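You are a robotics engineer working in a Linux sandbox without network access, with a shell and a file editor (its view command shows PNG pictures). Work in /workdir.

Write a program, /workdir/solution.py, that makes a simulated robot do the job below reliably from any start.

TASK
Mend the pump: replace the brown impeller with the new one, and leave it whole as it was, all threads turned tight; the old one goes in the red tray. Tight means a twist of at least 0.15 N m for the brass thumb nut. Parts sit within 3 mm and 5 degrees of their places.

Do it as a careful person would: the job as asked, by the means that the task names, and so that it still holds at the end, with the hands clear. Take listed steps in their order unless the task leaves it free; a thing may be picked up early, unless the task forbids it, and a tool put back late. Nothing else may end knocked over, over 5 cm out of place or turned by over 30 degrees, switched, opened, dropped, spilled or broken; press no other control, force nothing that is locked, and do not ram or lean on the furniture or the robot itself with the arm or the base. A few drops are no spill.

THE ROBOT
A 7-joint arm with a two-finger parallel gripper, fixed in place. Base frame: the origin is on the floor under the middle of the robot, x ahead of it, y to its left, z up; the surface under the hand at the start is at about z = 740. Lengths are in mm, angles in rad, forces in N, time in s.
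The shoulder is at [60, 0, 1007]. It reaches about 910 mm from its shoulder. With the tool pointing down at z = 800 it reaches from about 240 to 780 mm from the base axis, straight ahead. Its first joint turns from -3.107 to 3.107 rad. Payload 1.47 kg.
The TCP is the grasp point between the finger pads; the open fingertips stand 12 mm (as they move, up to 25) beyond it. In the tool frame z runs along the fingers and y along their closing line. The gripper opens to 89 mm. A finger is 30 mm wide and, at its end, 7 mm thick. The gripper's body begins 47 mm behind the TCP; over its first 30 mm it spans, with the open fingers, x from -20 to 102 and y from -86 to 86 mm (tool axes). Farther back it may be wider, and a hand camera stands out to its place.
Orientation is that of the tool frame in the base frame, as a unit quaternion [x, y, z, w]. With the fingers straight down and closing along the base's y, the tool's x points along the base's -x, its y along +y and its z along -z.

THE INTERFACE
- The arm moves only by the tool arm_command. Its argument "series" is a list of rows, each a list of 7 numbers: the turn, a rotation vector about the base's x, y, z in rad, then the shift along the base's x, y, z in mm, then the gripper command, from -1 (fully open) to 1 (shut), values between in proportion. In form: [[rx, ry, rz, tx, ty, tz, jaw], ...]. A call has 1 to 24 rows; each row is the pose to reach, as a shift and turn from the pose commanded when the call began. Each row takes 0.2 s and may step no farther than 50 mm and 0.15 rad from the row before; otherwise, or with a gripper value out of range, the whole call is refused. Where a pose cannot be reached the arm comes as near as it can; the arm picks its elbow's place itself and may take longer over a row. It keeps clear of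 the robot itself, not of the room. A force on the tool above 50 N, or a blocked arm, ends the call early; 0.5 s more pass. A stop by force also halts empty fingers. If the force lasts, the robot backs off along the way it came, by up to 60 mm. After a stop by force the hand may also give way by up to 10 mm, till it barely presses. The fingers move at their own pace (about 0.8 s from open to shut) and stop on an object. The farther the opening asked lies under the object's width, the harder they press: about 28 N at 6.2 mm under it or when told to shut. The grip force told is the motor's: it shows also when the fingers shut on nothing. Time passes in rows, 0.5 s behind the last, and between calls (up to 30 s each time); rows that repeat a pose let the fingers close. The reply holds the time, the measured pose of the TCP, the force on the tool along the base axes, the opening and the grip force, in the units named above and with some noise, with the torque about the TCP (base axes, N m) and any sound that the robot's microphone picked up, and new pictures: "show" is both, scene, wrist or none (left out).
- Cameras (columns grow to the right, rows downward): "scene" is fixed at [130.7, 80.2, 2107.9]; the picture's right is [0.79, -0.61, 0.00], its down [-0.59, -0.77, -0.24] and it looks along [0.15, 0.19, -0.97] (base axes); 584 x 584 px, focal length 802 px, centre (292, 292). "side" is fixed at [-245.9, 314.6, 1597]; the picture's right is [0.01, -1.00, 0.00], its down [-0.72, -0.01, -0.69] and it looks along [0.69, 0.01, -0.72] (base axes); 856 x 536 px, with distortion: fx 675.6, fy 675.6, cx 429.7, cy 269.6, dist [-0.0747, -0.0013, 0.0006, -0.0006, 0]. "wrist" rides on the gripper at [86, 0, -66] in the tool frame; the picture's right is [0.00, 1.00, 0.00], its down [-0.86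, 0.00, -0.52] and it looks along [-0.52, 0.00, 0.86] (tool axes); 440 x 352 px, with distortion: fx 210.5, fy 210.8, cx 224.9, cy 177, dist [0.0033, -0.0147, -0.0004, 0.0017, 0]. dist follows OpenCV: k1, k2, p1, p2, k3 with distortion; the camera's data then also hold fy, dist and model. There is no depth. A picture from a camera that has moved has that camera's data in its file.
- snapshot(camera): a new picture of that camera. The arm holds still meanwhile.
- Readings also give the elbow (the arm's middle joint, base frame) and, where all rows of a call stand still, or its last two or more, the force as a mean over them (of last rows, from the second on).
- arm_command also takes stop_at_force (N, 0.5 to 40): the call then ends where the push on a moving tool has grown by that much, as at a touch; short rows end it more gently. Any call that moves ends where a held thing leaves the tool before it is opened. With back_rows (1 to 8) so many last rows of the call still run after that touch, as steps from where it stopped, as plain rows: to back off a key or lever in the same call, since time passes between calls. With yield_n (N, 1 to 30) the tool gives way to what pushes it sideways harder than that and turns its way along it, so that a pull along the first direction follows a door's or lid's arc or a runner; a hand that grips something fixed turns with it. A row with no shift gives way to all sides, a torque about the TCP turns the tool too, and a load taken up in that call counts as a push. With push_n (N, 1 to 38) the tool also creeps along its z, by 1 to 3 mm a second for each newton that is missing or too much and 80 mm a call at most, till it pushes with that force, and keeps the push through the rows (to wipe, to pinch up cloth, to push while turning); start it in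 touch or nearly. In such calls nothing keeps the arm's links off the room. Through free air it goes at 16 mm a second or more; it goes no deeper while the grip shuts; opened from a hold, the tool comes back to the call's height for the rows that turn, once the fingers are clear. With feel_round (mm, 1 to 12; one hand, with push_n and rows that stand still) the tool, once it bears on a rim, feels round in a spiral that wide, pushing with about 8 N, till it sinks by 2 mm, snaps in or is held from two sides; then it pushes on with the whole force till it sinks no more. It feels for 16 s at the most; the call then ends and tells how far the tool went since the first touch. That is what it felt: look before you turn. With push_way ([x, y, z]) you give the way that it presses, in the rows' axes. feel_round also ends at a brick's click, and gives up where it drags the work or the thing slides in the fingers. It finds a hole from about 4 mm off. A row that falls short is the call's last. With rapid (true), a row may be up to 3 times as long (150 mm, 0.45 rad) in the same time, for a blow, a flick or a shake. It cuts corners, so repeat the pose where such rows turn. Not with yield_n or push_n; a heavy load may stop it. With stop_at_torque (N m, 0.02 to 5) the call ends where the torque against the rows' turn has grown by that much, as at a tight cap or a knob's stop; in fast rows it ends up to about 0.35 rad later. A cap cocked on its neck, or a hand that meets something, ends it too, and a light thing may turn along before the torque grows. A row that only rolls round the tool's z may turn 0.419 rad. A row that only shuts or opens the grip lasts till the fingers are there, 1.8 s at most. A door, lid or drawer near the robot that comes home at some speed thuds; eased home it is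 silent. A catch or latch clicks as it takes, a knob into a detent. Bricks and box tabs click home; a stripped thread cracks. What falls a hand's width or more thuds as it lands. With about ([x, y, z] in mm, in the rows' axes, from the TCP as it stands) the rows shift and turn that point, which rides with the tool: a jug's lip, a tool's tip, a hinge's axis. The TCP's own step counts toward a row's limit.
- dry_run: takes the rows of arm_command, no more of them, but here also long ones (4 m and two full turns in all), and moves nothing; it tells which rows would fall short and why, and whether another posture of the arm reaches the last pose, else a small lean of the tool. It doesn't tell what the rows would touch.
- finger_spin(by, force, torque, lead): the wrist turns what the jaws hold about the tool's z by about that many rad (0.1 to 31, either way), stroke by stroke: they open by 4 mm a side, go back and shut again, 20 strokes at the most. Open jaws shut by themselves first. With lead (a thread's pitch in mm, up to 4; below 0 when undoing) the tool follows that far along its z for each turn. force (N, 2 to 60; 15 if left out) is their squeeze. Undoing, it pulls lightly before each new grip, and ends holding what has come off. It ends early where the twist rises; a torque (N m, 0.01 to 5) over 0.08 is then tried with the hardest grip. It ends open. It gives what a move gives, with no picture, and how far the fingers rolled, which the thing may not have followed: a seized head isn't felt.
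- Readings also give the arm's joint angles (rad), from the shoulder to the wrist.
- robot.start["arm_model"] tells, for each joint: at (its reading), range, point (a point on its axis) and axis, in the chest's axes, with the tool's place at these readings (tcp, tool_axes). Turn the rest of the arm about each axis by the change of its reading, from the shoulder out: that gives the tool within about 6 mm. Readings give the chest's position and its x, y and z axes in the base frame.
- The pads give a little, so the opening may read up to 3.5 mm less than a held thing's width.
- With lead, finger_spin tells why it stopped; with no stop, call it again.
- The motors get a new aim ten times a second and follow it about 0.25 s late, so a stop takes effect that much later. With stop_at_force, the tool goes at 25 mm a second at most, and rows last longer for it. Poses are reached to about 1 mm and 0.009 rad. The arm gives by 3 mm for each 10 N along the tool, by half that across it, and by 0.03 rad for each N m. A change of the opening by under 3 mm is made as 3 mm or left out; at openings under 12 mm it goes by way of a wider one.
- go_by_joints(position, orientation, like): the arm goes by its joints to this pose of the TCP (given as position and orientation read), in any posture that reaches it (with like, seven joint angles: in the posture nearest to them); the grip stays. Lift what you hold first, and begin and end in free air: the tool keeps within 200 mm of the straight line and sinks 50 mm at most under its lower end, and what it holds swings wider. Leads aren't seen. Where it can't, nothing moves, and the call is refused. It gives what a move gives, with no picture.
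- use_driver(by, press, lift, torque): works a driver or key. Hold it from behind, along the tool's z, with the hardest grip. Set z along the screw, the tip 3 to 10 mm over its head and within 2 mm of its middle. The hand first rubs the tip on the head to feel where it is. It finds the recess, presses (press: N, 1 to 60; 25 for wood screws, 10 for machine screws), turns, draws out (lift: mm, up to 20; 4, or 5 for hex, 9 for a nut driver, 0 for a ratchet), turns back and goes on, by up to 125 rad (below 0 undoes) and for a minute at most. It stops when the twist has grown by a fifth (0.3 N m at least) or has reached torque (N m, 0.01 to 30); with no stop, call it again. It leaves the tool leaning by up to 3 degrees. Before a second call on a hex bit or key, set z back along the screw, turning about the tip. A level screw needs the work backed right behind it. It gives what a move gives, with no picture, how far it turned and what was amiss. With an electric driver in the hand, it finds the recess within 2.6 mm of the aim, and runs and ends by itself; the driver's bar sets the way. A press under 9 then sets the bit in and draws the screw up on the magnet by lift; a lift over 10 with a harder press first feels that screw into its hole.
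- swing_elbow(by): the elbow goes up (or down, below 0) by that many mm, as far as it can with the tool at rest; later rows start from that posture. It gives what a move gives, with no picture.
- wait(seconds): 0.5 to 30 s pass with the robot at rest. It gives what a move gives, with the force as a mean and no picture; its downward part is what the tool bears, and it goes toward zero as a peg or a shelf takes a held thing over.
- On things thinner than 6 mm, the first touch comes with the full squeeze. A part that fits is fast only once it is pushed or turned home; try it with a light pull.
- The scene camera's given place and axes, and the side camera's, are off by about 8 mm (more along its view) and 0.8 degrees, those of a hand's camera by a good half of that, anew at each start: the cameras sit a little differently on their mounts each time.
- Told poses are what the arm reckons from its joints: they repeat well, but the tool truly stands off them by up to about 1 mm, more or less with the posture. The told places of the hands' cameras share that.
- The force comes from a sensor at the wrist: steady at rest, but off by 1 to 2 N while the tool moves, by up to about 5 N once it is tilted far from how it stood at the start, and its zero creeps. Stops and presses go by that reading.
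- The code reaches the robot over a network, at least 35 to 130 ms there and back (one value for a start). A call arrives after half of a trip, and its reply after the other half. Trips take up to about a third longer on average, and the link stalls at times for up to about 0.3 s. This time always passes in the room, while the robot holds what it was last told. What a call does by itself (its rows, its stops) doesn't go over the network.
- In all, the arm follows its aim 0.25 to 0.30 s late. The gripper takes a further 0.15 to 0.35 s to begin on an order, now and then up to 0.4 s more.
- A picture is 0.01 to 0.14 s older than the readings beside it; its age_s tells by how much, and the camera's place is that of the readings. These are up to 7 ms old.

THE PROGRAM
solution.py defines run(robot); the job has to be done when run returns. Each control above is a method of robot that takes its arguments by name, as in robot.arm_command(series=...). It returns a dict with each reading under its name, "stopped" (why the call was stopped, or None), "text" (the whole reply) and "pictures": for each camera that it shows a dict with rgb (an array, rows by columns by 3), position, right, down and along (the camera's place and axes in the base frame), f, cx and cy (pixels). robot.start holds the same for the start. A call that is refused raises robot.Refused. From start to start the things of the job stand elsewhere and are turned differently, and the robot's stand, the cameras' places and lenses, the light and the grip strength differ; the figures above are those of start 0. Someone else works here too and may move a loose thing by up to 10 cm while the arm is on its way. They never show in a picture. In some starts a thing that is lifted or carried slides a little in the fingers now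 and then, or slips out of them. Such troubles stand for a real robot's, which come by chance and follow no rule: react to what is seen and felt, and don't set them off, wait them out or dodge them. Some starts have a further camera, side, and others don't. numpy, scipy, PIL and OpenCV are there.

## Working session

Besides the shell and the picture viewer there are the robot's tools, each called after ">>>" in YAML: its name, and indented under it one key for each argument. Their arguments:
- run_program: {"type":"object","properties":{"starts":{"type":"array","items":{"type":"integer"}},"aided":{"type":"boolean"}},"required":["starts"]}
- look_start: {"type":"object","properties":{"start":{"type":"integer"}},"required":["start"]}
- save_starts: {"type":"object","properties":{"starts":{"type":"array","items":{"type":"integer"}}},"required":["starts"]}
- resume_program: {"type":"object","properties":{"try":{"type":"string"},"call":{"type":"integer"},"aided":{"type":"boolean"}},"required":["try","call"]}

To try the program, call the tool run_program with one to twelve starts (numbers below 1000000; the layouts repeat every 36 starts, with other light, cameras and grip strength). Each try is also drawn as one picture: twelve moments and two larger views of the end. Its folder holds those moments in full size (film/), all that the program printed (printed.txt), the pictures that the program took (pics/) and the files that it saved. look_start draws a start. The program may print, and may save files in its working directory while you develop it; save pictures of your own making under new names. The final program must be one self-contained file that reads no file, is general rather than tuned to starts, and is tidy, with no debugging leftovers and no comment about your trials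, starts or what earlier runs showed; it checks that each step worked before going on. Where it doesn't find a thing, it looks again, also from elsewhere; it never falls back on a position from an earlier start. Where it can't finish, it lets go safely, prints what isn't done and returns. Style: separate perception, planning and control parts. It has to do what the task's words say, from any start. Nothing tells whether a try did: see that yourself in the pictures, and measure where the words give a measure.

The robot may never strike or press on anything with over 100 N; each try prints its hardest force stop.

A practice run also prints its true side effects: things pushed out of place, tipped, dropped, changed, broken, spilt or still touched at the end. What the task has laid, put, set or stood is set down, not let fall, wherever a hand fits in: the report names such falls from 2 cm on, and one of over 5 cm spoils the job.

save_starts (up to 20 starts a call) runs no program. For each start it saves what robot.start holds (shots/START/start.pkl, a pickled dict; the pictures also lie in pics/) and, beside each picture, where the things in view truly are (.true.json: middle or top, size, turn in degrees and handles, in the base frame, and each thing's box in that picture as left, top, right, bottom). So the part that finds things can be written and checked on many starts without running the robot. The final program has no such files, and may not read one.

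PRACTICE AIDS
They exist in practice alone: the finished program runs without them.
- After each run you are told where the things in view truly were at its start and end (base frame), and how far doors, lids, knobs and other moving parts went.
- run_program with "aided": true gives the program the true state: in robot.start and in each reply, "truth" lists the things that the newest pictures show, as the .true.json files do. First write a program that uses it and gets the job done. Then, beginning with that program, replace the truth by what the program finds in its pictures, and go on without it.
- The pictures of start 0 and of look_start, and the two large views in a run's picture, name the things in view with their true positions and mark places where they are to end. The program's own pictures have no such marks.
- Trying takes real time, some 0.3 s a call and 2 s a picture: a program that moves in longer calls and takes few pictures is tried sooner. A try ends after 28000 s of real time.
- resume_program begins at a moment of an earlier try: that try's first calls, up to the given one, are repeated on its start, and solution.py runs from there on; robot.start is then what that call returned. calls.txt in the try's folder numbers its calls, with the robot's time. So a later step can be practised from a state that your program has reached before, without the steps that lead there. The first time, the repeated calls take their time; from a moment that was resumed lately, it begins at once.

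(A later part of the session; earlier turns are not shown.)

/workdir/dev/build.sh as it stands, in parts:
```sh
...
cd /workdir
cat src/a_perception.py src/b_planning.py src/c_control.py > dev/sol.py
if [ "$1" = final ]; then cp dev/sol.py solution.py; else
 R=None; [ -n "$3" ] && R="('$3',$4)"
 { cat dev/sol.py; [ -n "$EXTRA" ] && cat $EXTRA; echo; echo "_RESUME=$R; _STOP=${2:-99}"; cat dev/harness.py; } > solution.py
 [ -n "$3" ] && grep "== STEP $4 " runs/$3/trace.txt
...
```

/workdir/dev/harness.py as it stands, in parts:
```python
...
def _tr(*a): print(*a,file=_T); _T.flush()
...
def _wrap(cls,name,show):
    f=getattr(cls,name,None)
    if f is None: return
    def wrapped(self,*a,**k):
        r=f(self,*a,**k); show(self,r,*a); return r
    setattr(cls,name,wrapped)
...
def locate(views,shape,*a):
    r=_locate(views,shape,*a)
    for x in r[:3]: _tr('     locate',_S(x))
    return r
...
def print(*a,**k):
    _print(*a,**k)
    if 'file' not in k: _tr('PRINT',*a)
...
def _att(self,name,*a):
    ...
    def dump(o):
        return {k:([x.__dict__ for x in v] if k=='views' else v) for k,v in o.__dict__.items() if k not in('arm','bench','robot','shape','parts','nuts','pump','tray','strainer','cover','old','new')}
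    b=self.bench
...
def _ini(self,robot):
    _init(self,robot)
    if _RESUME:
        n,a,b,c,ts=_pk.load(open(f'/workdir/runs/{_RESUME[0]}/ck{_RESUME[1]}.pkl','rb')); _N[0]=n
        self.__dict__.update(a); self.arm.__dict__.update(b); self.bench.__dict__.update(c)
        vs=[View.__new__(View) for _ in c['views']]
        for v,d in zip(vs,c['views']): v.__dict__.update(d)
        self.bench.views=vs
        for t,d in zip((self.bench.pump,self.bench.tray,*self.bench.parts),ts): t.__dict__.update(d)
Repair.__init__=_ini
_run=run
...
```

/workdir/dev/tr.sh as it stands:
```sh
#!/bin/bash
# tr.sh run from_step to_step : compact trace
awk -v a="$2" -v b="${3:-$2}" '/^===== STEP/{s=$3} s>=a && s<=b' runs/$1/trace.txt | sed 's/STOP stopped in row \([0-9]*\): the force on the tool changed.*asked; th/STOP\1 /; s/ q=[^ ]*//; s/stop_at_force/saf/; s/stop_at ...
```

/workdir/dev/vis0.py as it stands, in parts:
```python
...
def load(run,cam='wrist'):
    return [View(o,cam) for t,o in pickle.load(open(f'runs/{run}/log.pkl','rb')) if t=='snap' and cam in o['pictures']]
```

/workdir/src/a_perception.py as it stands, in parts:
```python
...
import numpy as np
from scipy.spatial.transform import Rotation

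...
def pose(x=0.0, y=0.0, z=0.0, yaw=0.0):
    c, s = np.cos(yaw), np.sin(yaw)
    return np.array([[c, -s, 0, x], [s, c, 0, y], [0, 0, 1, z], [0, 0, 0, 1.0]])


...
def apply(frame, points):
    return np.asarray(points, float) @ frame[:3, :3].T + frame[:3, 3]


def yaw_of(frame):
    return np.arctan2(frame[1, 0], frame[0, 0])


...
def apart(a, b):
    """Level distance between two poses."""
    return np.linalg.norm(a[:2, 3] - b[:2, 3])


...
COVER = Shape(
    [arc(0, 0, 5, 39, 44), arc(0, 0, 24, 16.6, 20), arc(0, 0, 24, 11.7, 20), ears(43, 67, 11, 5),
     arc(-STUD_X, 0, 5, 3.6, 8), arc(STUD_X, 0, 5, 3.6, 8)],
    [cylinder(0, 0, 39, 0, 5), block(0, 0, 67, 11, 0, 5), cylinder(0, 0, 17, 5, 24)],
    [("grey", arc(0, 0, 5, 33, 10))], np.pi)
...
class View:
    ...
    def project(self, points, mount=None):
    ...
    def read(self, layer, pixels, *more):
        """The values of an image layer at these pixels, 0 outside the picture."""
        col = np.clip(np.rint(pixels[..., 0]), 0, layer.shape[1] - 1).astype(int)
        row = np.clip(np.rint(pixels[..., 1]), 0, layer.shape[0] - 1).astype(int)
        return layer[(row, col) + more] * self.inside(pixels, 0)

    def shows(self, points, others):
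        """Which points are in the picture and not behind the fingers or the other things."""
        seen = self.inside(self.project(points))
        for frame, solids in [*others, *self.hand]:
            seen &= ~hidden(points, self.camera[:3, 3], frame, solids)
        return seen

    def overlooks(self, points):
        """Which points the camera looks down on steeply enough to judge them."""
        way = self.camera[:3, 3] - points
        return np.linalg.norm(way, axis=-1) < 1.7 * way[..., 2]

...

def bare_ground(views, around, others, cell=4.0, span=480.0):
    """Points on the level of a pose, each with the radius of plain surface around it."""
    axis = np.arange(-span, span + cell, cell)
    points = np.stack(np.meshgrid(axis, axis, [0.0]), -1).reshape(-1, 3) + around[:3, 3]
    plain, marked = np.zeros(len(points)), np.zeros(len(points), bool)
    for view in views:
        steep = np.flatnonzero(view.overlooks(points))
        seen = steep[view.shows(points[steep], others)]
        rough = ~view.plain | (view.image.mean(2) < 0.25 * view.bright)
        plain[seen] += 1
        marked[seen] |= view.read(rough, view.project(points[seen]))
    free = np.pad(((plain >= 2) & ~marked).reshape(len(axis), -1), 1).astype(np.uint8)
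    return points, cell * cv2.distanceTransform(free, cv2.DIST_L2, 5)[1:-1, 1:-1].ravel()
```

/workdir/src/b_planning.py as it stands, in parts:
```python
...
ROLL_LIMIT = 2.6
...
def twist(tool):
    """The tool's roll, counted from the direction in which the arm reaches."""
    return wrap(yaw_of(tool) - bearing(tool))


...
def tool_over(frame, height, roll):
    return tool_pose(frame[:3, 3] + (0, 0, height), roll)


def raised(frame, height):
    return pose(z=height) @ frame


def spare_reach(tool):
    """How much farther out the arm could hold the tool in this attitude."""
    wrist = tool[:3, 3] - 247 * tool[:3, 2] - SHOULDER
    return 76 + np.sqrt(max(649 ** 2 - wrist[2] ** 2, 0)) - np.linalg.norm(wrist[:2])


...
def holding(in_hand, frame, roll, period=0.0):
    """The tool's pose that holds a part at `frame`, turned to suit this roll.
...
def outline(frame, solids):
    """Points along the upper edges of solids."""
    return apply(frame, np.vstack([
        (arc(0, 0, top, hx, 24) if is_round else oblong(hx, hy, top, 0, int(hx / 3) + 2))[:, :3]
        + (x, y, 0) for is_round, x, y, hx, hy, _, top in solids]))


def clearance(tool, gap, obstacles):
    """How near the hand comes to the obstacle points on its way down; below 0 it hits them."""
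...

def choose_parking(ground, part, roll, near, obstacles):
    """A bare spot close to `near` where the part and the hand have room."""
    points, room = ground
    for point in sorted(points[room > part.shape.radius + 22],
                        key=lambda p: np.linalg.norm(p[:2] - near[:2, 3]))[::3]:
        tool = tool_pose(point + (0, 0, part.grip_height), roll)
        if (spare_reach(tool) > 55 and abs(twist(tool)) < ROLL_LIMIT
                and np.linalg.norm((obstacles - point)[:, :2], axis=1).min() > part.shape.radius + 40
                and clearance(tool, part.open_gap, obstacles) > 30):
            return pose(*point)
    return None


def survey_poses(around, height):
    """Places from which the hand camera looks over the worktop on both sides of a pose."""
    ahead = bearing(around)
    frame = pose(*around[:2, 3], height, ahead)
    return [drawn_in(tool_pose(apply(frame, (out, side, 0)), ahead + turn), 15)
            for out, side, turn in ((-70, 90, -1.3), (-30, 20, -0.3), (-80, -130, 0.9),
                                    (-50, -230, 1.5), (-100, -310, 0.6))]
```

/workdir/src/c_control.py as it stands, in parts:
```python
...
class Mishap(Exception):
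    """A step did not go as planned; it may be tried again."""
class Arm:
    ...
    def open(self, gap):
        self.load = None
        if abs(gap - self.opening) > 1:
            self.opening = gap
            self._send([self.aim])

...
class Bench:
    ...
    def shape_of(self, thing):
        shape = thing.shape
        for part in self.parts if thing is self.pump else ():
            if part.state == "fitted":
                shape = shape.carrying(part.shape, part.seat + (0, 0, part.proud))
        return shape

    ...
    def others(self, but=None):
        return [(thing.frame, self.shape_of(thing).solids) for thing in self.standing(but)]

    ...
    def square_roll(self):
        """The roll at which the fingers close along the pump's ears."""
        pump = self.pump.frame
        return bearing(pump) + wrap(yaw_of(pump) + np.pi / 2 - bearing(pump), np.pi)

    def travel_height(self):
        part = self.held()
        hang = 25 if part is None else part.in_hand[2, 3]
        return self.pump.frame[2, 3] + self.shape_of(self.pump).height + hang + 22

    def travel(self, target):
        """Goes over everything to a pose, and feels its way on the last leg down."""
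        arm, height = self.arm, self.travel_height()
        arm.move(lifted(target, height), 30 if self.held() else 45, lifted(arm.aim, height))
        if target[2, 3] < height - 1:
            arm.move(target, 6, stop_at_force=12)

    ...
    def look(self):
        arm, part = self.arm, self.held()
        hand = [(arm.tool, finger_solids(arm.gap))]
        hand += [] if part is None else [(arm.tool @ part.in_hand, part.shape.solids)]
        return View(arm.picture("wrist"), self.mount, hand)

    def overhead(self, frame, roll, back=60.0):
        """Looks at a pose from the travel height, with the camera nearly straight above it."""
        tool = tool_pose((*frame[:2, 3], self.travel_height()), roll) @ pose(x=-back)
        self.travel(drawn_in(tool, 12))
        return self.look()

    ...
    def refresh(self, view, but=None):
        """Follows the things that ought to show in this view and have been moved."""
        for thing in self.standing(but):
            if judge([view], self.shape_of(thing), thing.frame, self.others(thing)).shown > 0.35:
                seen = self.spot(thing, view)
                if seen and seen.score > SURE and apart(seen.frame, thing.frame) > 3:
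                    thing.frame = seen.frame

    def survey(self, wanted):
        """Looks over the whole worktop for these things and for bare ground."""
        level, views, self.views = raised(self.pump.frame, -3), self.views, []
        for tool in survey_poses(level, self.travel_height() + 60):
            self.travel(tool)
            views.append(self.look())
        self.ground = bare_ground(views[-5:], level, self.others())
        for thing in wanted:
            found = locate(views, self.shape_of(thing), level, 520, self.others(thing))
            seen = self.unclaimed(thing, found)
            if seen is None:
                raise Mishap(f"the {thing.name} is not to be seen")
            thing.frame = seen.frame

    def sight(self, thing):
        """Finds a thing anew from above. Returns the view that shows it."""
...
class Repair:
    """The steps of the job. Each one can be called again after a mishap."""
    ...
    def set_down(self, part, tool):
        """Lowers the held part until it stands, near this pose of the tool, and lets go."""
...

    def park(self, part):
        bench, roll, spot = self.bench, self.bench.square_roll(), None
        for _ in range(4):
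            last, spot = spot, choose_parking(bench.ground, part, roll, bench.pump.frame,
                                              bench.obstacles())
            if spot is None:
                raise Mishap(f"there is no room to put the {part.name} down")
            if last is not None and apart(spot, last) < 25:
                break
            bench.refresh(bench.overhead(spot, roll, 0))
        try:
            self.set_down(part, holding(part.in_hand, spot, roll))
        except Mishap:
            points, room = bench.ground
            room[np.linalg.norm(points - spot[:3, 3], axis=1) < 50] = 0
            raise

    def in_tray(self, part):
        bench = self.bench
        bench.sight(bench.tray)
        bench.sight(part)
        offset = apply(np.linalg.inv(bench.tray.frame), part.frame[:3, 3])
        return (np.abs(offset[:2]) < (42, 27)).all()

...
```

View /workdir/dev/v/a.png

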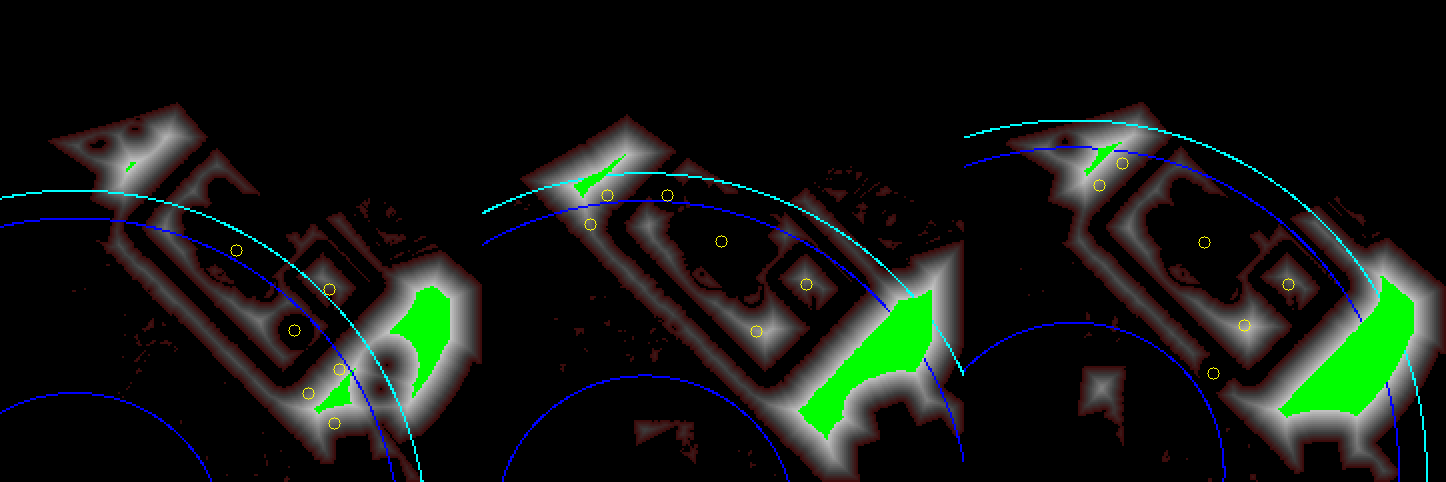

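```bash
cd /workdir && python3 - <<'E'
import re
p=open('src/a_perception.py').read()
i=p.index('def bare_ground(')
p=p[:i]+'''class Ground:
    """A map of the plain, empty surface on the level of a pose.

    `room` holds, for each of the `points`, the radius of such surface around it.
    """

    def __init__(self, around, cell=4.0, span=520.0):
        self.cell, self.axis = cell, np.arange(-span, span + cell, cell)
        grid = np.stack(np.meshgrid(self.axis, self.axis, [0.0]), -1)
        self.points = grid.reshape(-1, 3) + around[:3, 3]
        self.room = np.zeros(len(self.points))

    def add(self, views, others):
        shown, marked = np.zeros(len(self.points)), np.zeros(len(self.points), bool)
        for view in views:
            steep = np.flatnonzero(view.overlooks(self.points))
            seen = steep[view.shows(self.points[steep], others)]
            rough = ~view.plain | (view.image.mean(2) < 0.25 * view.bright)
            shown[seen] += 1
            marked[seen] |= view.read(rough, view.project(self.points[seen]))
        free = (shown >= 2) & ~marked | (self.room > 0)
        free = np.pad(free.reshape(len(self.axis), -1), 1).astype(np.uint8)
        self.room = self.cell * cv2.distanceTransform(free, cv2.DIST_L2, 5)[1:-1, 1:-1].ravel()

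    def room_at(self, points):
        cells = np.rint((points - self.points[0])[:, :2] / self.cell).astype(int)
        return self.room[np.clip(cells, 0, len(self.axis) - 1) @ (1, len(self.axis))]

    def forbid(self, frame, radius):
        away = np.linalg.norm((self.points - frame[:3, 3])[:, :2], axis=1)
        self.room = np.minimum(self.room, np.maximum(away - radius, 0))
'''
open('src/a_perception.py','w').write(p)

b=open('src/b_planning.py').read()
i=b.index('def choose_parking('); j=b.index('def survey_poses(')
b=b[:i]+'''def choose_parking(ground, part, pump, roll, obstacles):
    """A pose for a part on bare ground close to the pump, or None.

    The nearest spot with ample room for the part and the hand wins, else the roomiest.
    """
    spots = ground.points[ground.room > part.shape.solids[0, 3] + 6]
    spots = spots[np.argsort(np.linalg.norm(spots - pump[:3, 3], axis=1))][::3]
    edge, near = outline(pose(), part.shape.solids), cKDTree(obstacles[:, :2])
    best, best_margin = None, 0.25
    for spot in spots:
        for turn in (0, 0.8, -0.8, np.pi / 2) if part.shape.period == np.pi else (0,):
            frame = pose(*spot, yaw_of(pump) + turn)
            tool, rim = tool_over(frame, part.grip_height, roll + turn), apply(frame, edge)
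            margin = min(1.0, spare_reach(tool) / 55, ground.room_at(rim).min() / 22)
            if margin > best_margin and abs(twist(tool)) < ROLL_LIMIT:
                margin = min(margin, near.query(rim[:, :2])[0].min() / 40,
                             clearance(tool, part.open_gap, obstacles) / 30)
                if margin > best_margin:
                    best, best_margin = frame, margin
    return best


'''+b[j:]
b=b.replace("""                                    (-50, -230, 1.5), (-100, -310, 0.6))]""","""                                    (-50, -230, 1.5), (-100, -310, 0.6), (-160, -410, 0.3))]""")
open('src/b_planning.py','w').write(b)
p=open('src/a_perception.py').read()
p=p.replace("from scipy.spatial.transform","from scipy.spatial import cKDTree\nfrom scipy.spatial.transform")
open('src/a_perception.py','w').write(p)

c=open('src/c_control.py').read()
c=c.replace("""        level, views, self.views = raised(self.pump.frame, -3), self.views, []
        for tool in survey_poses(level, self.travel_height() + 60):
            self.travel(tool)
            views.append(self.look())
        self.ground = bare_ground(views[-5:], level, self.others())
        for thing in wanted:
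            found = locate(views, self.shape_of(thing), level, 520, self.others(thing))
""","""        level, views = raised(self.pump.frame, -3), []
        for tool in survey_poses(level, self.travel_height() + 60):
            self.travel(tool)
            views.append(self.look())
        self.ground = self.ground or Ground(level)
        self.ground.add(views, self.others())
        views, self.views = self.views + views, []
        for thing in wanted:
            found = locate(views, self.shape_of(thing), level, 520, self.others(thing))
""")
i=c.index("    def park(self, part):"); j=c.index("    def in_tray(")
c=c[:i]+'''    def parking(self, part):
        """Where to put a part down, with the cover's place kept free."""
        bench = self.bench
        pump, roll, obstacles = bench.pump.frame, bench.square_roll(), bench.obstacles()
        spot = None
        if bench.cover.state == "fitted":
            kept = choose_parking(bench.ground, bench.cover, pump, roll, obstacles)
            if kept is not None:
                spot = choose_parking(bench.ground, part, pump, roll,
                                      np.vstack([obstacles, outline(kept, COVER.solids)]))
        return choose_parking(bench.ground, part, pump, roll, obstacles) if spot is None else spot

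    def park(self, part):
        bench, spot = self.bench, None
        for _ in range(4):
            last, spot = spot, self.parking(part)
            if spot is None:
                bench.survey([])
                raise Mishap(f"there is no room to put the {part.name} down")
            roll = bench.square_roll() + yaw_of(spot) - yaw_of(bench.pump.frame)
            if last is not None and apart(spot, last) < 25:
                break
            bench.refresh(bench.overhead(spot, roll, 0))
        try:
            self.set_down(part, holding(part.in_hand, spot, roll))
        except Mishap:
            if self.arm.load is not None:
                bench.ground.forbid(spot, 25)
            raise

'''+c[j:]
open('src/c_control.py','w').write(c)

h=open('dev/harness.py').read()
h=h.replace("([x.__dict__ for x in v] if k=='views' else v)","([x.__dict__ for x in v] if k=='views' else v.__dict__ if k=='ground' and v else v)")
h=h.replace("        self.bench.views=vs\n","        self.bench.views=vs\n        if c['ground']: self.bench.ground=Ground.__new__(Ground); self.bench.ground.__dict__.update(c['ground'])\n")
h+='''_wrap(Repair,'parking',lambda b,r,p:_tr('     parking',p.name,None if r is None else (r[:3,3],round(np.degrees(yaw_of(r))))))
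'''
open('dev/harness.py','w').write(h)
E
cat > dev/x_slip.py <<'E'
def _cycle(self, part):
    self.free(part)
    self.bench.sight(self.bench.pump)
    self.park(part)
def _steps(self):
    b=self.bench
    out=[("find the pump", self.find_pump),("find the new impeller and the red tray", b.survey, [b.new, b.tray])]
    for k in range(3):
        out+=[(f"s{k}", self.cycle, b.strainer),(f"n{k}", self.cycle, b.new)]
    return out
Repair.cycle=_cycle; Repair.steps=_steps
E
EXTRA=dev/x_slip.py dev/build.sh dev
```

```text
1355 dev/sol.py
```

>>> run_program:
  starts: [1,2,3,4,5,6,7,8,9,10,11,12]
  aided: true

```text
start 1: the program ran to its end; ended at 318 s after 157 calls; force stops 0; side effects: none; picture: runs/022_start1/film.png
truly, at the start (base frame, mm): grey pump cover middle [216.0, 569.0, 878.0], turned -45.0 degrees; new impeller middle [293.0, 392.0, 761.0], turned -45.0 degrees; brass thumb nut middle [176.0, 609.0, 878.0], turned -45.0 degrees; brass thumb nut middle [255.0, 530.0, 878.0], turned -45.0 degrees; black strainer middle [216.0, 569.0, 887.0], turned -45.0 degrees; pump scrap top [385.0, 484.0, 750.0], turned -45.0 degrees; red tray middle [385.0, 484.0, 755.0], turned -45.0 degrees; blue cooler pump middle [222.0, 576.0, 814.0], turned -45.0 degrees; grey tray middle [244.0, 541.0, 747.0], turned -45.0 degrees; pump leaflet middle [463.0, 738.0, 873.0], turned -51.0 degrees
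truly, at the end (base frame, mm): grey pump cover middle [216.0, 569.0, 878.0], turned -45.0 degrees; new impeller middle [372.0, 257.0, 755.0], turned -45.0 degrees; brass thumb nut middle [176.0, 609.0, 878.0], turned -45.0 degrees; brass thumb nut middle [255.0, 530.0, 878.0], turned -45.0 degrees; black strainer middle [-40.0, 657.0, 756.0], turned -45.0 degrees; brown impeller middle [216.0, 569.0, 866.0], turned -45.0 degrees; pump scrap top [385.0, 484.0, 750.0], turned -45.0 degrees; red tray middle [385.0, 484.0, 755.0], turned -45.0 degrees; grey tray middle [244.0, 541.0, 747.0], turned -45.0 degrees; blue cooler pump middle [222.0, 576.0, 814.0], turned -45.0 degrees

start 2: the program did not end by itself; ended at 42 s after 34 calls; force stops 0; side effects: none; picture: runs/022_start2/film.png
truly, at the start (base frame, mm): grey pump cover middle [322.0, 463.0, 878.0], turned -45.0 degrees; new impeller middle [278.0, 356.0, 761.0], turned 151.0 degrees; brass thumb nut middle [282.0, 503.0, 878.0], turned -45.0 degrees; brass thumb nut middle [361.0, 424.0, 878.0], turned -45.0 degrees; black strainer middle [322.0, 463.0, 887.0], turned -45.0 degrees; pump scrap top [491.0, 378.0, 750.0], turned -45.0 degrees
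truly, at the end (base frame, mm): grey pump cover middle [322.0, 463.0, 878.0], turned -45.0 degrees; new impeller middle [278.0, 356.0, 761.0], turned 151.0 degrees; brass thumb nut middle [282.0, 503.0, 878.0], turned -45.0 degrees; brass thumb nut middle [361.0, 424.0, 878.0], turned -45.0 degrees; black strainer middle [322.0, 463.0, 887.0], turned -45.0 degrees; pump scrap top [491.0, 378.0, 750.0], turned -45.0 degrees; red tray middle [491.0, 378.0, 755.0], turned -45.0 degrees

start 3: the program did not end by itself; ended at 44 s after 34 calls; force stops 0; side effects: none; picture: runs/022_start3/film.png
truly, at the start (base frame, mm): grey pump cover middle [357.0, 499.0, 878.0], turned -45.0 degrees; new impeller middle [384.0, 327.0, 761.0], turned -46.0 degrees; brass thumb nut middle [317.0, 538.0, 878.0], turned -45.0 degrees; brass thumb nut middle [397.0, 459.0, 878.0], turned -45.0 degrees; black strainer middle [357.0, 499.0, 887.0], turned -45.0 degrees; pump scrap top [527.0, 414.0, 750.0], turned -45.0 degrees
truly, at the end (base frame, mm): grey pump cover middle [357.0, 499.0, 878.0], turned -45.0 degrees; new impeller middle [384.0, 327.0, 761.0], turned -46.0 degrees; brass thumb nut middle [317.0, 538.0, 878.0], turned -45.0 degrees; brass thumb nut middle [397.0, 459.0, 878.0], turned -45.0 degrees; black strainer middle [357.0, 499.0, 887.0], turned -45.0 degrees; pump scrap top [527.0, 414.0, 750.0], turned -45.0 degrees; red tray middle [527.0, 414.0, 755.0], turned -45.0 degrees

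start 4: the program ran to its end; ended at 339 s after 168 calls; force stops 0; side effects: none; picture: runs/022_start4/film.png
truly, at the start (base frame, mm): grey pump cover middle [357.0, 569.0, 878.0], turned -45.0 degrees; new impeller middle [400.0, 378.0, 761.0], turned 16.0 degrees; brass thumb nut middle [317.0, 609.0, 878.0], turned -45.0 degrees; brass thumb nut middle [397.0, 530.0, 878.0], turned -45.0 degrees; black strainer middle [357.0, 569.0, 887.0], turned -45.0 degrees; pump scrap top [513.0, 475.0, 750.0], turned 57.0 degrees; blue cooler pump middle [363.0, 576.0, 814.0], turned -45.0 degrees; grey tray middle [385.0, 541.0, 747.0], turned -45.0 degrees; red tray middle [513.0, 475.0, 755.0], turned 57.0 degrees
truly, at the end (base frame, mm): grey pump cover middle [357.0, 568.0, 878.0], turned -45.0 degrees; new impeller middle [494.0, 245.0, 755.0], turned 18.0 degrees; brass thumb nut middle [318.0, 608.0, 878.0], turned -45.0 degrees; brass thumb nut middle [397.0, 529.0, 878.0], turned -45.0 degrees; black strainer middle [110.0, 665.0, 756.0], turned -45.0 degrees; brown impeller middle [357.0, 568.0, 866.0], turned -45.0 degrees; pump scrap top [513.0, 475.0, 750.0], turned 57.0 degrees; red tray middle [513.0, 475.0, 755.0], turned 57.0 degrees; grey tray middle [385.0, 541.0, 747.0], turned -45.0 degrees; blue cooler pump middle [363.0, 575.0, 814.0], turned -45.0 degrees
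While trying to n0: the new impeller is not where it was.

start 5: the program ran to its end; ended at 310 s after 157 calls; force stops 0; side effects: none; picture: runs/022_start5/film.png
truly, at the start (base frame, mm): grey pump cover middle [322.0, 463.0, 878.0], turned -45.0 degrees; new impeller middle [390.0, 263.0, 761.0], turned 144.0 degrees; brass thumb nut middle [282.0, 503.0, 878.0], turned -45.0 degrees; brass thumb nut middle [361.0, 424.0, 878.0], turned -45.0 degrees; black strainer middle [322.0, 463.0, 887.0], turned -45.0 degrees; pump scrap top [491.0, 378.0, 750.0], turned -45.0 degrees; blue cooler pump middle [328.0, 470.0, 814.0], turned -45.0 degrees; grey tray middle [350.0, 435.0, 747.0], turned -45.0 degrees; red tray middle [491.0, 378.0, 755.0], turned -45.0 degrees; pump leaflet middle [596.0, 641.0, 873.0], turned -43.0 degrees
truly, at the end (base frame, mm): grey pump cover middle [322.0, 463.0, 878.0], turned -45.0 degrees; new impeller middle [606.0, 295.0, 755.0], turned 135.0 degrees; brass thumb nut middle [282.0, 503.0, 878.0], turned -45.0 degrees; brass thumb nut middle [361.0, 424.0, 878.0], turned -45.0 degrees; black strainer middle [565.0, 202.0, 756.0], turned -57.0 degrees; brown impeller middle [322.0, 463.0, 866.0], turned -45.0 degrees; pump scrap top [491.0, 378.0, 750.0], turned -45.0 degrees; red tray middle [491.0, 378.0, 755.0], turned -45.0 degrees; grey tray middle [350.0, 435.0, 747.0], turned -45.0 degrees; pump leaflet middle [596.0, 641.0, 873.0], turned -43.0 degrees; blue cooler pump middle [328.0, 470.0, 814.0], turned -45.0 degrees

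start 6: the program ran to its end; ended at 319 s after 157 calls; force stops 0; side effects: none; picture: runs/022_start6/film.png
truly, at the start (base frame, mm): grey pump cover middle [322.0, 605.0, 878.0], turned -45.0 degrees; new impeller middle [372.0, 421.0, 761.0], turned 148.0 degrees; brass thumb nut middle [282.0, 644.0, 878.0], turned -45.0 degrees; brass thumb nut middle [361.0, 565.0, 878.0], turned -45.0 degrees; black strainer middle [322.0, 605.0, 887.0], turned -45.0 degrees; pump scrap top [491.0, 520.0, 750.0], turned -45.0 degrees
truly, at the end (base frame, mm): grey pump cover middle [322.0, 605.0, 878.0], turned -45.0 degrees; new impeller middle [618.0, 281.0, 755.0], turned 135.0 degrees; brass thumb nut middle [282.0, 644.0, 878.0], turned -45.0 degrees; brass thumb nut middle [361.0, 565.0, 878.0], turned -45.0 degrees; black strainer middle [582.0, 405.0, 756.0], turned -50.0 degrees; brown impeller middle [322.0, 605.0, 866.0], turned -45.0 degrees; pump scrap top [491.0, 520.0, 750.0], turned -45.0 degrees; red tray middle [491.0, 520.0, 755.0], turned -45.0 degrees

start 7: the program ran to its end; ended at 325 s after 164 calls; force stops 0; side effects: none; picture: runs/022_start7/film.png
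truly, at the start (base frame, mm): grey pump cover middle [286.0, 640.0, 878.0], turned -45.0 degrees; new impeller middle [385.0, 450.0, 761.0], turned -89.0 degrees; brass thumb nut middle [247.0, 680.0, 878.0], turned -45.0 degrees; brass thumb nut middle [326.0, 600.0, 878.0], turned -45.0 degrees; black strainer middle [286.0, 640.0, 887.0], turned -45.0 degrees; pump scrap top [456.0, 555.0, 750.0], turned -45.0 degrees
truly, at the end (base frame, mm): grey pump cover middle [286.0, 640.0, 878.0], turned -45.0 degrees; new impeller middle [594.0, 324.0, 755.0], turned -105.0 degrees; brass thumb nut middle [247.0, 680.0, 878.0], turned -45.0 degrees; brass thumb nut middle [326.0, 600.0, 878.0], turned -45.0 degrees; black strainer middle [422.0, 300.0, 756.0], turned -45.0 degrees; brown impeller middle [286.0, 640.0, 866.0], turned -45.0 degrees; pump scrap top [456.0, 555.0, 750.0], turned -45.0 degrees; red tray middle [456.0, 555.0, 755.0], turned -45.0 degrees
While trying to find the pump: the arm fell short of a pose.

start 8: the program did not end by itself; ended at 45 s after 34 calls; force stops 0; side effects: none; picture: runs/022_start8/film.png
truly, at the start (base frame, mm): grey pump cover middle [392.0, 463.0, 878.0], turned -45.0 degrees; new impeller middle [484.0, 240.0, 761.0], turned 37.0 degrees; brass thumb nut middle [353.0, 503.0, 878.0], turned -45.0 degrees; brass thumb nut middle [432.0, 424.0, 878.0], turned -45.0 degrees; black strainer middle [392.0, 463.0, 887.0], turned -45.0 degrees; pump scrap top [562.0, 378.0, 750.0], turned -45.0 degrees; blue cooler pump middle [399.0, 470.0, 814.0], turned -45.0 degrees; grey tray middle [421.0, 435.0, 747.0], turned -45.0 degrees
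truly, at the end (base frame, mm): grey pump cover middle [392.0, 463.0, 878.0], turned -45.0 degrees; new impeller middle [484.0, 240.0, 761.0], turned 37.0 degrees; brass thumb nut middle [353.0, 503.0, 878.0], turned -45.0 degrees; brass thumb nut middle [432.0, 424.0, 878.0], turned -45.0 degrees; black strainer middle [392.0, 463.0, 887.0], turned -45.0 degrees; pump scrap top [562.0, 378.0, 750.0], turned -45.0 degrees; red tray middle [562.0, 378.0, 755.0], turned -45.0 degrees

start 9: the program ran to its end; ended at 379 s after 198 calls; force stops 0; side effects: none; picture: runs/022_start9/film.png
truly, at the start (base frame, mm): grey pump cover middle [286.0, 569.0, 878.0], turned -45.0 degrees; new impeller middle [331.0, 375.0, 761.0], turned -138.0 degrees; brass thumb nut middle [247.0, 609.0, 878.0], turned -45.0 degrees; brass thumb nut middle [326.0, 530.0, 878.0], turned -45.0 degrees; black strainer middle [286.0, 569.0, 887.0], turned -45.0 degrees; pump scrap top [424.0, 472.0, 750.0], turned -45.0 degrees
truly, at the end (base frame, mm): grey pump cover middle [286.0, 569.0, 878.0], turned -45.0 degrees; new impeller middle [423.0, 250.0, 755.0], turned -165.0 degrees; brass thumb nut middle [247.0, 609.0, 878.0], turned -45.0 degrees; brass thumb nut middle [326.0, 530.0, 878.0], turned -45.0 degrees; black strainer middle [38.0, 665.0, 756.0], turned -40.0 degrees; brown impeller middle [286.0, 569.0, 866.0], turned -45.0 degrees; pump scrap top [424.0, 472.0, 750.0], turned -45.0 degrees; red tray middle [424.0, 472.0, 755.0], turned -45.0 degrees; grey tray middle [315.0, 541.0, 747.0], turned -45.0 degrees; blue cooler pump middle [293.0, 576.0, 814.0], turned -45.0 degrees
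While trying to n0: the new impeller is not where it was.
While trying to n2: the part slipped out of the fingers.

start 10: the program ran to its end; ended at 342 s after 182 calls; force stops 0; side effects: none; picture: runs/022_start10/film.png
truly, at the start (base frame, mm): grey pump cover middle [357.0, 499.0, 878.0], turned -45.0 degrees; new impeller middle [438.0, 274.0, 761.0], turned 99.0 degrees; brass thumb nut middle [317.0, 538.0, 878.0], turned -45.0 degrees; brass thumb nut middle [397.0, 459.0, 878.0], turned -45.0 degrees; black strainer middle [357.0, 499.0, 887.0], turned -45.0 degrees; pump scrap top [527.0, 414.0, 750.0], turned -45.0 degrees; blue cooler pump middle [363.0, 505.0, 814.0], turned -45.0 degrees; grey tray middle [385.0, 470.0, 747.0], turned -45.0 degrees
truly, at the end (base frame, mm): grey pump cover middle [357.0, 498.0, 878.0], turned -45.0 degrees; new impeller middle [435.0, 333.0, 761.0], turned 75.0 degrees; brass thumb nut middle [318.0, 538.0, 878.0], turned -45.0 degrees; brass thumb nut middle [397.0, 459.0, 878.0], turned -45.0 degrees; black strainer middle [556.0, 243.0, 756.0], turned -53.0 degrees; brown impeller middle [357.0, 498.0, 866.0], turned -45.0 degrees; pump scrap top [527.0, 414.0, 750.0], turned -45.0 degrees; red tray middle [527.0, 414.0, 755.0], turned -45.0 degrees; blue cooler pump middle [363.0, 505.0, 814.0], turned -45.0 degrees; grey tray middle [385.0, 470.0, 747.0], turned -45.0 degrees; pump leaflet middle [591.0, 661.0, 873.0], turned -41.0 degrees
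While trying to n2: the part slipped out of the fingers.

start 11: the program ran to its end; ended at 326 s after 192 calls; force stops 0; side effects: none; picture: runs/022_start11/film.png
truly, at the start (base frame, mm): grey pump cover middle [216.0, 569.0, 878.0], turned -45.0 degrees; new impeller middle [107.0, 660.0, 761.0], turned -169.0 degrees; brass thumb nut middle [176.0, 609.0, 878.0], turned -45.0 degrees; brass thumb nut middle [255.0, 530.0, 878.0], turned -45.0 degrees; black strainer middle [216.0, 569.0, 887.0], turned -45.0 degrees; pump scrap top [385.0, 484.0, 750.0], turned -45.0 degrees; blue cooler pump middle [222.0, 576.0, 814.0], turned -45.0 degrees
truly, at the end (base frame, mm): grey pump cover middle [216.0, 569.0, 878.0], turned -45.0 degrees; new impeller middle [16.0, 708.0, 755.0], turned 72.0 degrees; brass thumb nut middle [176.0, 609.0, 878.0], turned -45.0 degrees; brass thumb nut middle [255.0, 530.0, 878.0], turned -45.0 degrees; black strainer middle [307.0, 398.0, 762.0], turned -37.0 degrees; brown impeller middle [216.0, 569.0, 866.0], turned -45.0 degrees; pump scrap top [385.0, 484.0, 750.0], turned -45.0 degrees
While trying to n1: the part slipped out of the fingers.
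While trying to n1: the new impeller is not to be seen.
While trying to n1: the new impeller is not to be seen.
While trying to n1: the robot refused a move (it found no way there; nothing moved).
While trying to n1: the robot refused a move (it found no way there; nothing moved).
While trying to n1: the robot refused a move (it found no way there; nothing moved).
While trying to n1: the robot refused a move (it found no way there; nothing moved).
Not done: n1; s2; n2
While trying to draw the hand clear: the robot refused a move (it found no way there; nothing moved).
While trying to draw the hand clear: the robot refused a move (it found no way there; nothing moved).
While trying to draw the hand clear: the robot refused a move (it found no way there; nothing moved).
While trying to draw the hand clear: the robot refused a move (it found no way there; nothing moved).
While trying to draw the hand clear: the robot refused a move (it found no way there; nothing moved).
While trying to draw the hand clear: the robot refused a move (it found no way there; nothing moved).
While trying to draw the hand clear: the robot refused a move (it found no way there; nothing moved).

start 12: the program ran to its end; ended at 336 s after 168 calls; force stops 0; side effects: none; picture: runs/022_start12/film.png
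truly, at the start (base frame, mm): grey pump cover middle [322.0, 605.0, 878.0], turned -45.0 degrees; new impeller middle [407.0, 370.0, 761.0], turned 108.0 degrees; brass thumb nut middle [282.0, 644.0, 878.0], turned -45.0 degrees; brass thumb nut middle [361.0, 565.0, 878.0], turned -45.0 degrees; black strainer middle [322.0, 605.0, 887.0], turned -45.0 degrees; pump scrap top [491.0, 520.0, 750.0], turned -45.0 degrees; red tray middle [491.0, 520.0, 755.0], turned -45.0 degrees; blue cooler pump middle [328.0, 611.0, 814.0], turned -45.0 degrees; grey tray middle [350.0, 576.0, 747.0], turned -45.0 degrees
truly, at the end (base frame, mm): grey pump cover middle [322.0, 605.0, 878.0], turned -45.0 degrees; new impeller middle [566.0, 253.0, 755.0], turned 135.0 degrees; brass thumb nut middle [282.0, 644.0, 878.0], turned -45.0 degrees; brass thumb nut middle [361.0, 565.0, 878.0], turned -45.0 degrees; black strainer middle [466.0, 245.0, 756.0], turned -45.0 degrees; brown impeller middle [322.0, 605.0, 866.0], turned -45.0 degrees; pump scrap top [491.0, 520.0, 750.0], turned -45.0 degrees; red tray middle [491.0, 520.0, 755.0], turned -45.0 degrees
While trying to n0: the new impeller is not where it was.
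```

```bash
cd /workdir; tail -3 runs/022_start2/trace.txt | cut -c1-200; cat runs/022_start2/printed.txt | tail -3; ls runs/022_start2; dmesg 2>/dev/null | tail -3; cat /sys/fs/cgroup/memory.events 2>/dev/null; cat /sys/fs/cgroup/memory.peak; for s in 7 9 10 11; do echo "--- $s"; W=200 dev/tr.sh 022_start$s 0 99 | grep -v "PIC\|^ spot \(pump\|red\)" | grep -B4 -A12 "slipped\|fell short" | cut -c1-200 | grep -v "settle\."; done
```

```text
32 survey.look.picture PIC 13
33 survey.travel.move t=41.5 n=3 p=[599.8,121.4,1008.8] r=77.7 tl=0.0 F=[0.0,0.0,-0.2] Tz=0.0 g=0.0/22.6 q=0.59,-0.44,-1.22   
34 survey.look.picture PIC 14
calls.txt
ck0.pkl
ck1.pkl
film
film.png
pics
printed.txt
solution.py
trace.txt
--- 7
 TRUE black strainer [286. 640. 887.] -45.0 0
3 calibrate.straighten t=4.8 n=0 p=[308.6,594.7,1034.2] r=139.4 F=[0.2,-0.1,0.2] Tz=0.0 g=88.7/0.0 
4 travel.move t=5.7 n=1 p=[312.0,604.5,1016.7] r=139.4 F=[0.4,0.2,0.7] Tz=0.0 g=88.7/0.1 
5 travel.move t=7.3 n=1 p=[311.8,605.2,1009.4] r=139.4 F=[0.3,0.3,0.4] Tz=0.0 g=88.7/0.1 
PRINT While trying to find the pump: the arm fell short of a pose.
 TRUE blue cooler pump [293. 646. 814.] -45.0 0
 TRUE grey tray [315. 612. 747.] -45.0 0
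 TRUE red tray [456. 555. 755.] -45.0 0
 TRUE pump leaflet [534. 815. 873.] -41.0 0
10 calibrate.straighten t=14.8 n=0 p=[308.0,594.9,1033.3] r=139.7 F=[0.1,0.1,0.3] Tz=0.0 g=88.7/0.0 
11 travel.move t=15.8 n=1 p=[311.7,604.0,1013.1] r=139.5 F=[0.2,-0.3,-0.2] Tz=0.0 g=88.7/0.0 
13 travel.move t=18.0 n=6 p=[286.8,635.7,958.2] r=179.5 F=[0.1,-0.1,0.9] Tz=0.0 g=88.7/0.1 
15 travel.move t=20.8 n=9 p=[308.2,585.9,952.6] r=110.8 F=[-0.1,0.1,0.2] Tz=0.0 g=88.7/0.0 
17 travel.move t=23.7 n=10 p=[286.0,635.7,973.6] r=36.1 F=[0.4,-0.2,0.0] Tz=0.0 g=88.7/0.0 
19 travel.move t=26.6 n=10 p=[244.1,656.2,958.2] r=-38.3 F=[0.1,-0.1,0.4] Tz=0.01 g=88.7/0.0 
--- 9
 TRUE new impeller [442. 269. 928.] -165.0 0
 parking new impeller (array([442.77,270.34,742.7 ]),-45)
160 travel.move t=311.9 n=1 p=[442.4,269.6,950.8] r=45.0 F=[1.1,0.4,-0.5] Tz=0.0 g=15.6/28.1 
161 travel.move t=313.2 n=24 p=[442.6,269.7,930.8] r=45.0 F=[0.8,0.0,-0.4] Tz=0.01 g=3.6/0.1 {saf: 12} STOP stopped in row 4: the held thing left the tool; the commanded pose is now the measured one h
PRINT While trying to n2: the part slipped out of the fingers.
164 travel.move t=318.6 n=9 p=[176.3,538.9,996.6] r=-6.2 F=[1.2,0.4,0.0] Tz=-0.01 g=3.6/0.0 
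 TRUE new impeller [442. 268. 755.] -169.0 0
166 travel.move t=320.9 n=8 p=[256.4,550.5,997.5] r=51.4 F=[1.1,0.0,-0.2] Tz=0.01 g=3.6/0.2 
168 travel.move t=323.4 n=9 p=[377.2,448.3,996.8] r=119.9 F=[1.2,0.1,0.0] Tz=0.01 g=3.6/0.1 
170 travel.move t=325.3 n=5 p=[481.6,439.1,996.7] r=154.2 F=[1.1,0.0,-0.2] Tz=0.01 g=3.6/0.1 
172 travel.move t=327.4 n=7 p=[537.4,363.0,996.0] r=102.7 F=[1.6,0.3,-0.2] Tz=0.0 g=3.6/0.0 
174 travel.move t=328.7 n=3 p=[607.6,271.0,996.7] r=85.8 F=[1.5,0.4,-0.4] Tz=0.0 g=3.6/0.1 
 locate [442.12 269.37 738.86] yaw=-48.8 tilt=0.0 e=0.73 c=0.99 sh=0.93 S=0.72
 locate [441.28 268.88 737.4 ] yaw=-48.7 tilt=0.0 e=0.71 c=0.99 sh=0.93 S=0.70
 locate [346.59 56.77 743.59] yaw=-72.5 tilt=0.0 e=0.46 c=1.00 sh=0.89 S=0.46
--- 10
143 grip.open t=275.3 n=1 p=[624.1,313.8,779.6] r=45.2 F=[-0.3,0.0,0.1] Tz=0.0 g=15.6/27.6 m[-0.36,-0.18,0.16]
 grasped new impeller [-0.42 0. 38.92] 89.97
144 pick_up.rise t=276.5 n=3 p=[623.9,313.8,795.3] r=45.2 F=[-0.3,-0.2,-0.1] Tz=0.0 g=15.6/27.5 
145 travel.move t=277.8 n=19 p=[623.3,313.6,875.5] r=45.1 F=[-0.5,-0.1,-0.3] Tz=0.0 g=4.8/0.0 STOP stopped in row 4: the held thing left the tool; the commanded pose is now the measured one 
PRINT While trying to n2: the part slipped out of the fingers.
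148 travel.move t=283.5 n=10 p=[243.3,484.9,996.2] r=-15.3 F=[0.0,-0.5,0.1] Tz=0.01 g=4.8/0.0 
150 travel.move t=285.8 n=8 p=[323.3,484.9,996.4] r=42.3 F=[-0.2,-0.1,0.1] Tz=0.0 g=4.8/0.0 
152 travel.move t=288.5 n=9 p=[427.5,364.7,996.8] r=111.2 F=[-0.4,-0.3,0.0] Tz=0.0 g=4.8/0.0 
154 travel.move t=290.4 n=5 p=[528.3,340.1,996.7] r=145.4 F=[-0.4,-0.3,0.0] Tz=0.0 g=4.8/0.0 
156 travel.move t=292.5 n=7 p=[572.4,256.0,996.7] r=93.6 F=[-0.5,-0.3,0.1] Tz=-0.01 g=4.8/0.0 
158 travel.move t=293.9 n=3 p=[627.0,154.4,997.0] r=76.8 F=[-0.4,-0.2,-0.1] Tz=0.0 g=4.8/0.0 
 locate [625.84 314.28 738.71] yaw=-41.2 tilt=0.0 e=0.76 c=1.00 sh=0.95 S=0.76
 locate [440.43 -15.58 740.12] yaw=-85.6 tilt=0.0 e=0.50 c=0.99 sh=0.83 S=0.49
 locate [-37.71 462.23 742.11] yaw=-62.5 tilt=0.0 e=0.65 c=0.96 sh=0.89 S=0.47
160 travel.move t=301.7 n=4 p=[584.5,270.4,936.9] r=45.5 F=[-0.7,-0.5,0.2] Tz=-0.01 g=4.8/0.1 
--- 11
107 travel.move t=207.8 n=9 p=[-40.7,661.9,950.7] r=44.9 F=[-0.1,0.4,-0.2] Tz=-0.01 g=15.7/27.3 
 parking new impeller (array([-40.45,661.76,742.2 ]),-45)
109 travel.move t=209.0 n=1 p=[-40.5,661.7,950.5] r=44.9 F=[0.1,0.1,-0.3] Tz=-0.01 g=15.7/27.3 
110 travel.move t=214.1 n=24 p=[-40.8,662.0,838.5] r=44.9 F=[-0.3,0.5,0.0] Tz=-0.01 g=4.9/0.0 {saf: 12} STOP stopped in row 19: the held thing left the tool; the commanded pose is now the measured one
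PRINT While trying to n1: the part slipped out of the fingers.
113 travel.move t=219.2 n=6 p=[111.2,525.6,996.2] r=0.1 F=[0.1,0.0,0.2] Tz=0.0 g=4.9/0.0 
 TRUE new impeller [ 16. 708. 755.] 72.0 131
115 travel.move t=221.5 n=8 p=[189.4,546.2,996.8] r=57.4 F=[0.1,0.0,0.6] Tz=0.0 g=4.9/0.0 
117 travel.move t=223.9 n=9 p=[320.5,457.7,996.4] r=126.3 F=[0.3,0.4,0.2] Tz=-0.01 g=4.9/0.0 
119 travel.move t=225.6 n=5 p=[425.1,460.4,996.4] r=160.7 F=[-0.2,0.1,0.0] Tz=0.0 g=4.9/0.1 
121 travel.move t=227.7 n=7 p=[488.6,390.8,995.9] r=108.8 F=[-0.3,0.5,0.0] Tz=-0.01 g=4.9/0.1 
123 travel.move t=229.1 n=3 p=[569.4,306.4,996.2] r=91.9 F=[0.2,0.2,0.0] Tz=0.0 g=4.9/0.0 
 locate [-118.95 360.42 740.84] yaw=-30.7 tilt=0.0 e=0.50 c=0.99 sh=0.81 S=0.50
 locate [-12.95 465.11 740.63] yaw=-70.9 tilt=0.0 e=0.49 c=0.94 sh=0.90 S=0.48
 locate [-70.57 445.38 744.15] yaw=-24.1 tilt=0.0 e=0.48 c=0.98 sh=0.79 S=0.47cat: /sys/fs/cgroup/memory.peak: No such file or directory
```

```bash
cd /workdir && cat > dev/slides.py <<'E'
import sys,pickle,numpy as np,glob
from scipy.spatial.transform import Rotation as Ro
for d in sorted(glob.glob(f'runs/{sys.argv[1]}_*/log.pkl')):
    L,_=pickle.load(open(d,'rb')); last=None
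    for n,w,o in L:
        if o['finger_force']<8 or o['finger_gap']<5: last=None; continue
        R=Ro.from_quat(o['orientation']).as_matrix(); p=np.array(o['position'])
        c=[x for x in o.get('truth') or [] if 'centre' in x and np.linalg.norm(np.array(x['centre'])-p)<42]
        if not c: continue
        x=min(c,key=lambda x:np.linalg.norm(np.array(x['centre'])-p)); q=R.T@(np.array(x['centre'])-p); y=(x['yaw']-np.degrees(np.arctan2(R[1,0],R[0,0]))+30)%60-30
        nom={'black':16,'new i':24,'brown':24,'brass':21.5,'grey ':21}[x['name'][:5]]
        cur=np.array([*q,y,x.get('tilt',0)])
        if (last is None and (abs(q[2]-nom)>2.2 or abs(q[0])>1.5 or cur[4]>1)) or (last is not None and np.abs(cur-last).max()>1.8): print(d.split('/')[1],n,x['name'],np.round(cur,1),'<-',None if last is None else np.round(last,1),o['finger_gap'])
        last=cur
E
python3 dev/slides.py 022; python3 dev/slides.py 021; python3 - <<'E'
import pickle
L,_=pickle.load(open('/workdir/runs/022_start11/log.pkl','rb'))
for n,w,o in L:
    if n in(114,): print([x for x in o['truth'] if 'imp' in x['name']])
E
grep -n "^1[01][0-9] .*PIC" runs/022_start11/trace.txt | tail -5; grep -h "heard" runs/022_start{9,10,11}/trace.txt | cut -c1-20,150-330
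```

```text
022_start10 171 new impeller [-2.7  0.8 25.8 29.4  0. ] <- None 15.6
022_start11 68 new impeller [-0.8  0.8 23.8 23.2  0. ] <- [-0.4  0.4 23.4 18.2  0. ] 16.1
022_start11 108 new impeller [  0.5   0.4  21.7 -29.9   0. ] <- [ 0.5  0.5 21.9 30.   0. ] 15.7
022_start12 48 black strainer [  0.9   0.4  14.7 -29.7   0. ] <- [ 0.8 -0.5 14.7 29.7  0. ] 52.0
022_start12 79 new impeller [ 1.1 -0.1 23.3 30.   0. ] <- [  0.1  -0.   23.1 -29.9   0. ] 16.0
022_start12 119 new impeller [ 0.3 -0.2 23.1 30.   0. ] <- [  1.    0.   22.1 -29.9   0. ] 16.0
022_start5 48 black strainer [ 0.1  0.2 14.2 24.   0. ] <- [ 0.3  0.6 14.3 30.   0. ] 51.6
022_start5 108 new impeller [-0.7  0.2 22.7 23.8  0. ] <- [-0.2 -0.8 23.6 29.8  0. ] 15.9
022_start6 128 black strainer [-1.   0.2 14.3 25.8  0. ] <- [-0.9 -1.3 14.7 30.   0. ] 51.6
022_start9 79 new impeller [-0.8  0.  23.4 30.   0. ] <- [ -0.3   0.1  23.5 -29.3   0. ] 15.6
021_start0 111 grey pump cover [-1.6  0.3 20.8 29.5  0. ] <- None 34.0
021_start11 93 brass thumb nut [ 1.4  0.3 24.8 28.   1. ] <- None 22.8
021_start14 44 black strainer [  1.   -0.1  13.2 -24.8   0. ] <- None 51.4
021_start2 152 new impeller [  0.8  -0.6  22.8 -15.4   0. ] <- [  0.9  -1.3  22.4 -12.7   0. ] 15.7
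021_start2 205 grey pump cover [ -0.2  -1.2  25.7 -29.4   0. ] <- None 33.9
[{'name': 'new impeller', 'centre': [16.0, 708.0, 755.0], 'size': [54.0, 54.0, 31.0], 'yaw': 72.0, 'tilt': 131, 'foot_top_z': [717.0, 793.0]}, {'name': 'brown impeller', 'centre': [216.0, 569.0, 866.0], 'size': [54.0, 54.0, 31.0], 'yaw': -45.0, 'tilt': 0, 'foot_top_z': [851.0, 882.0]}]
162:106 overhead.look.picture PIC 29
168:108 overhead.look.picture PIC 30
176:114 survey.look.picture PIC 31
179:116 survey.look.picture PIC 32
181:118 survey.look.picture PIC 33
44 free.rise t=86.9 
161 set_down.travel. STOP stopped in row 4: the held thing left the tool; the commanded pose is now the measured one heard: thud
44 free.rise t=81.0 op
44 free.rise t=88.0 
```

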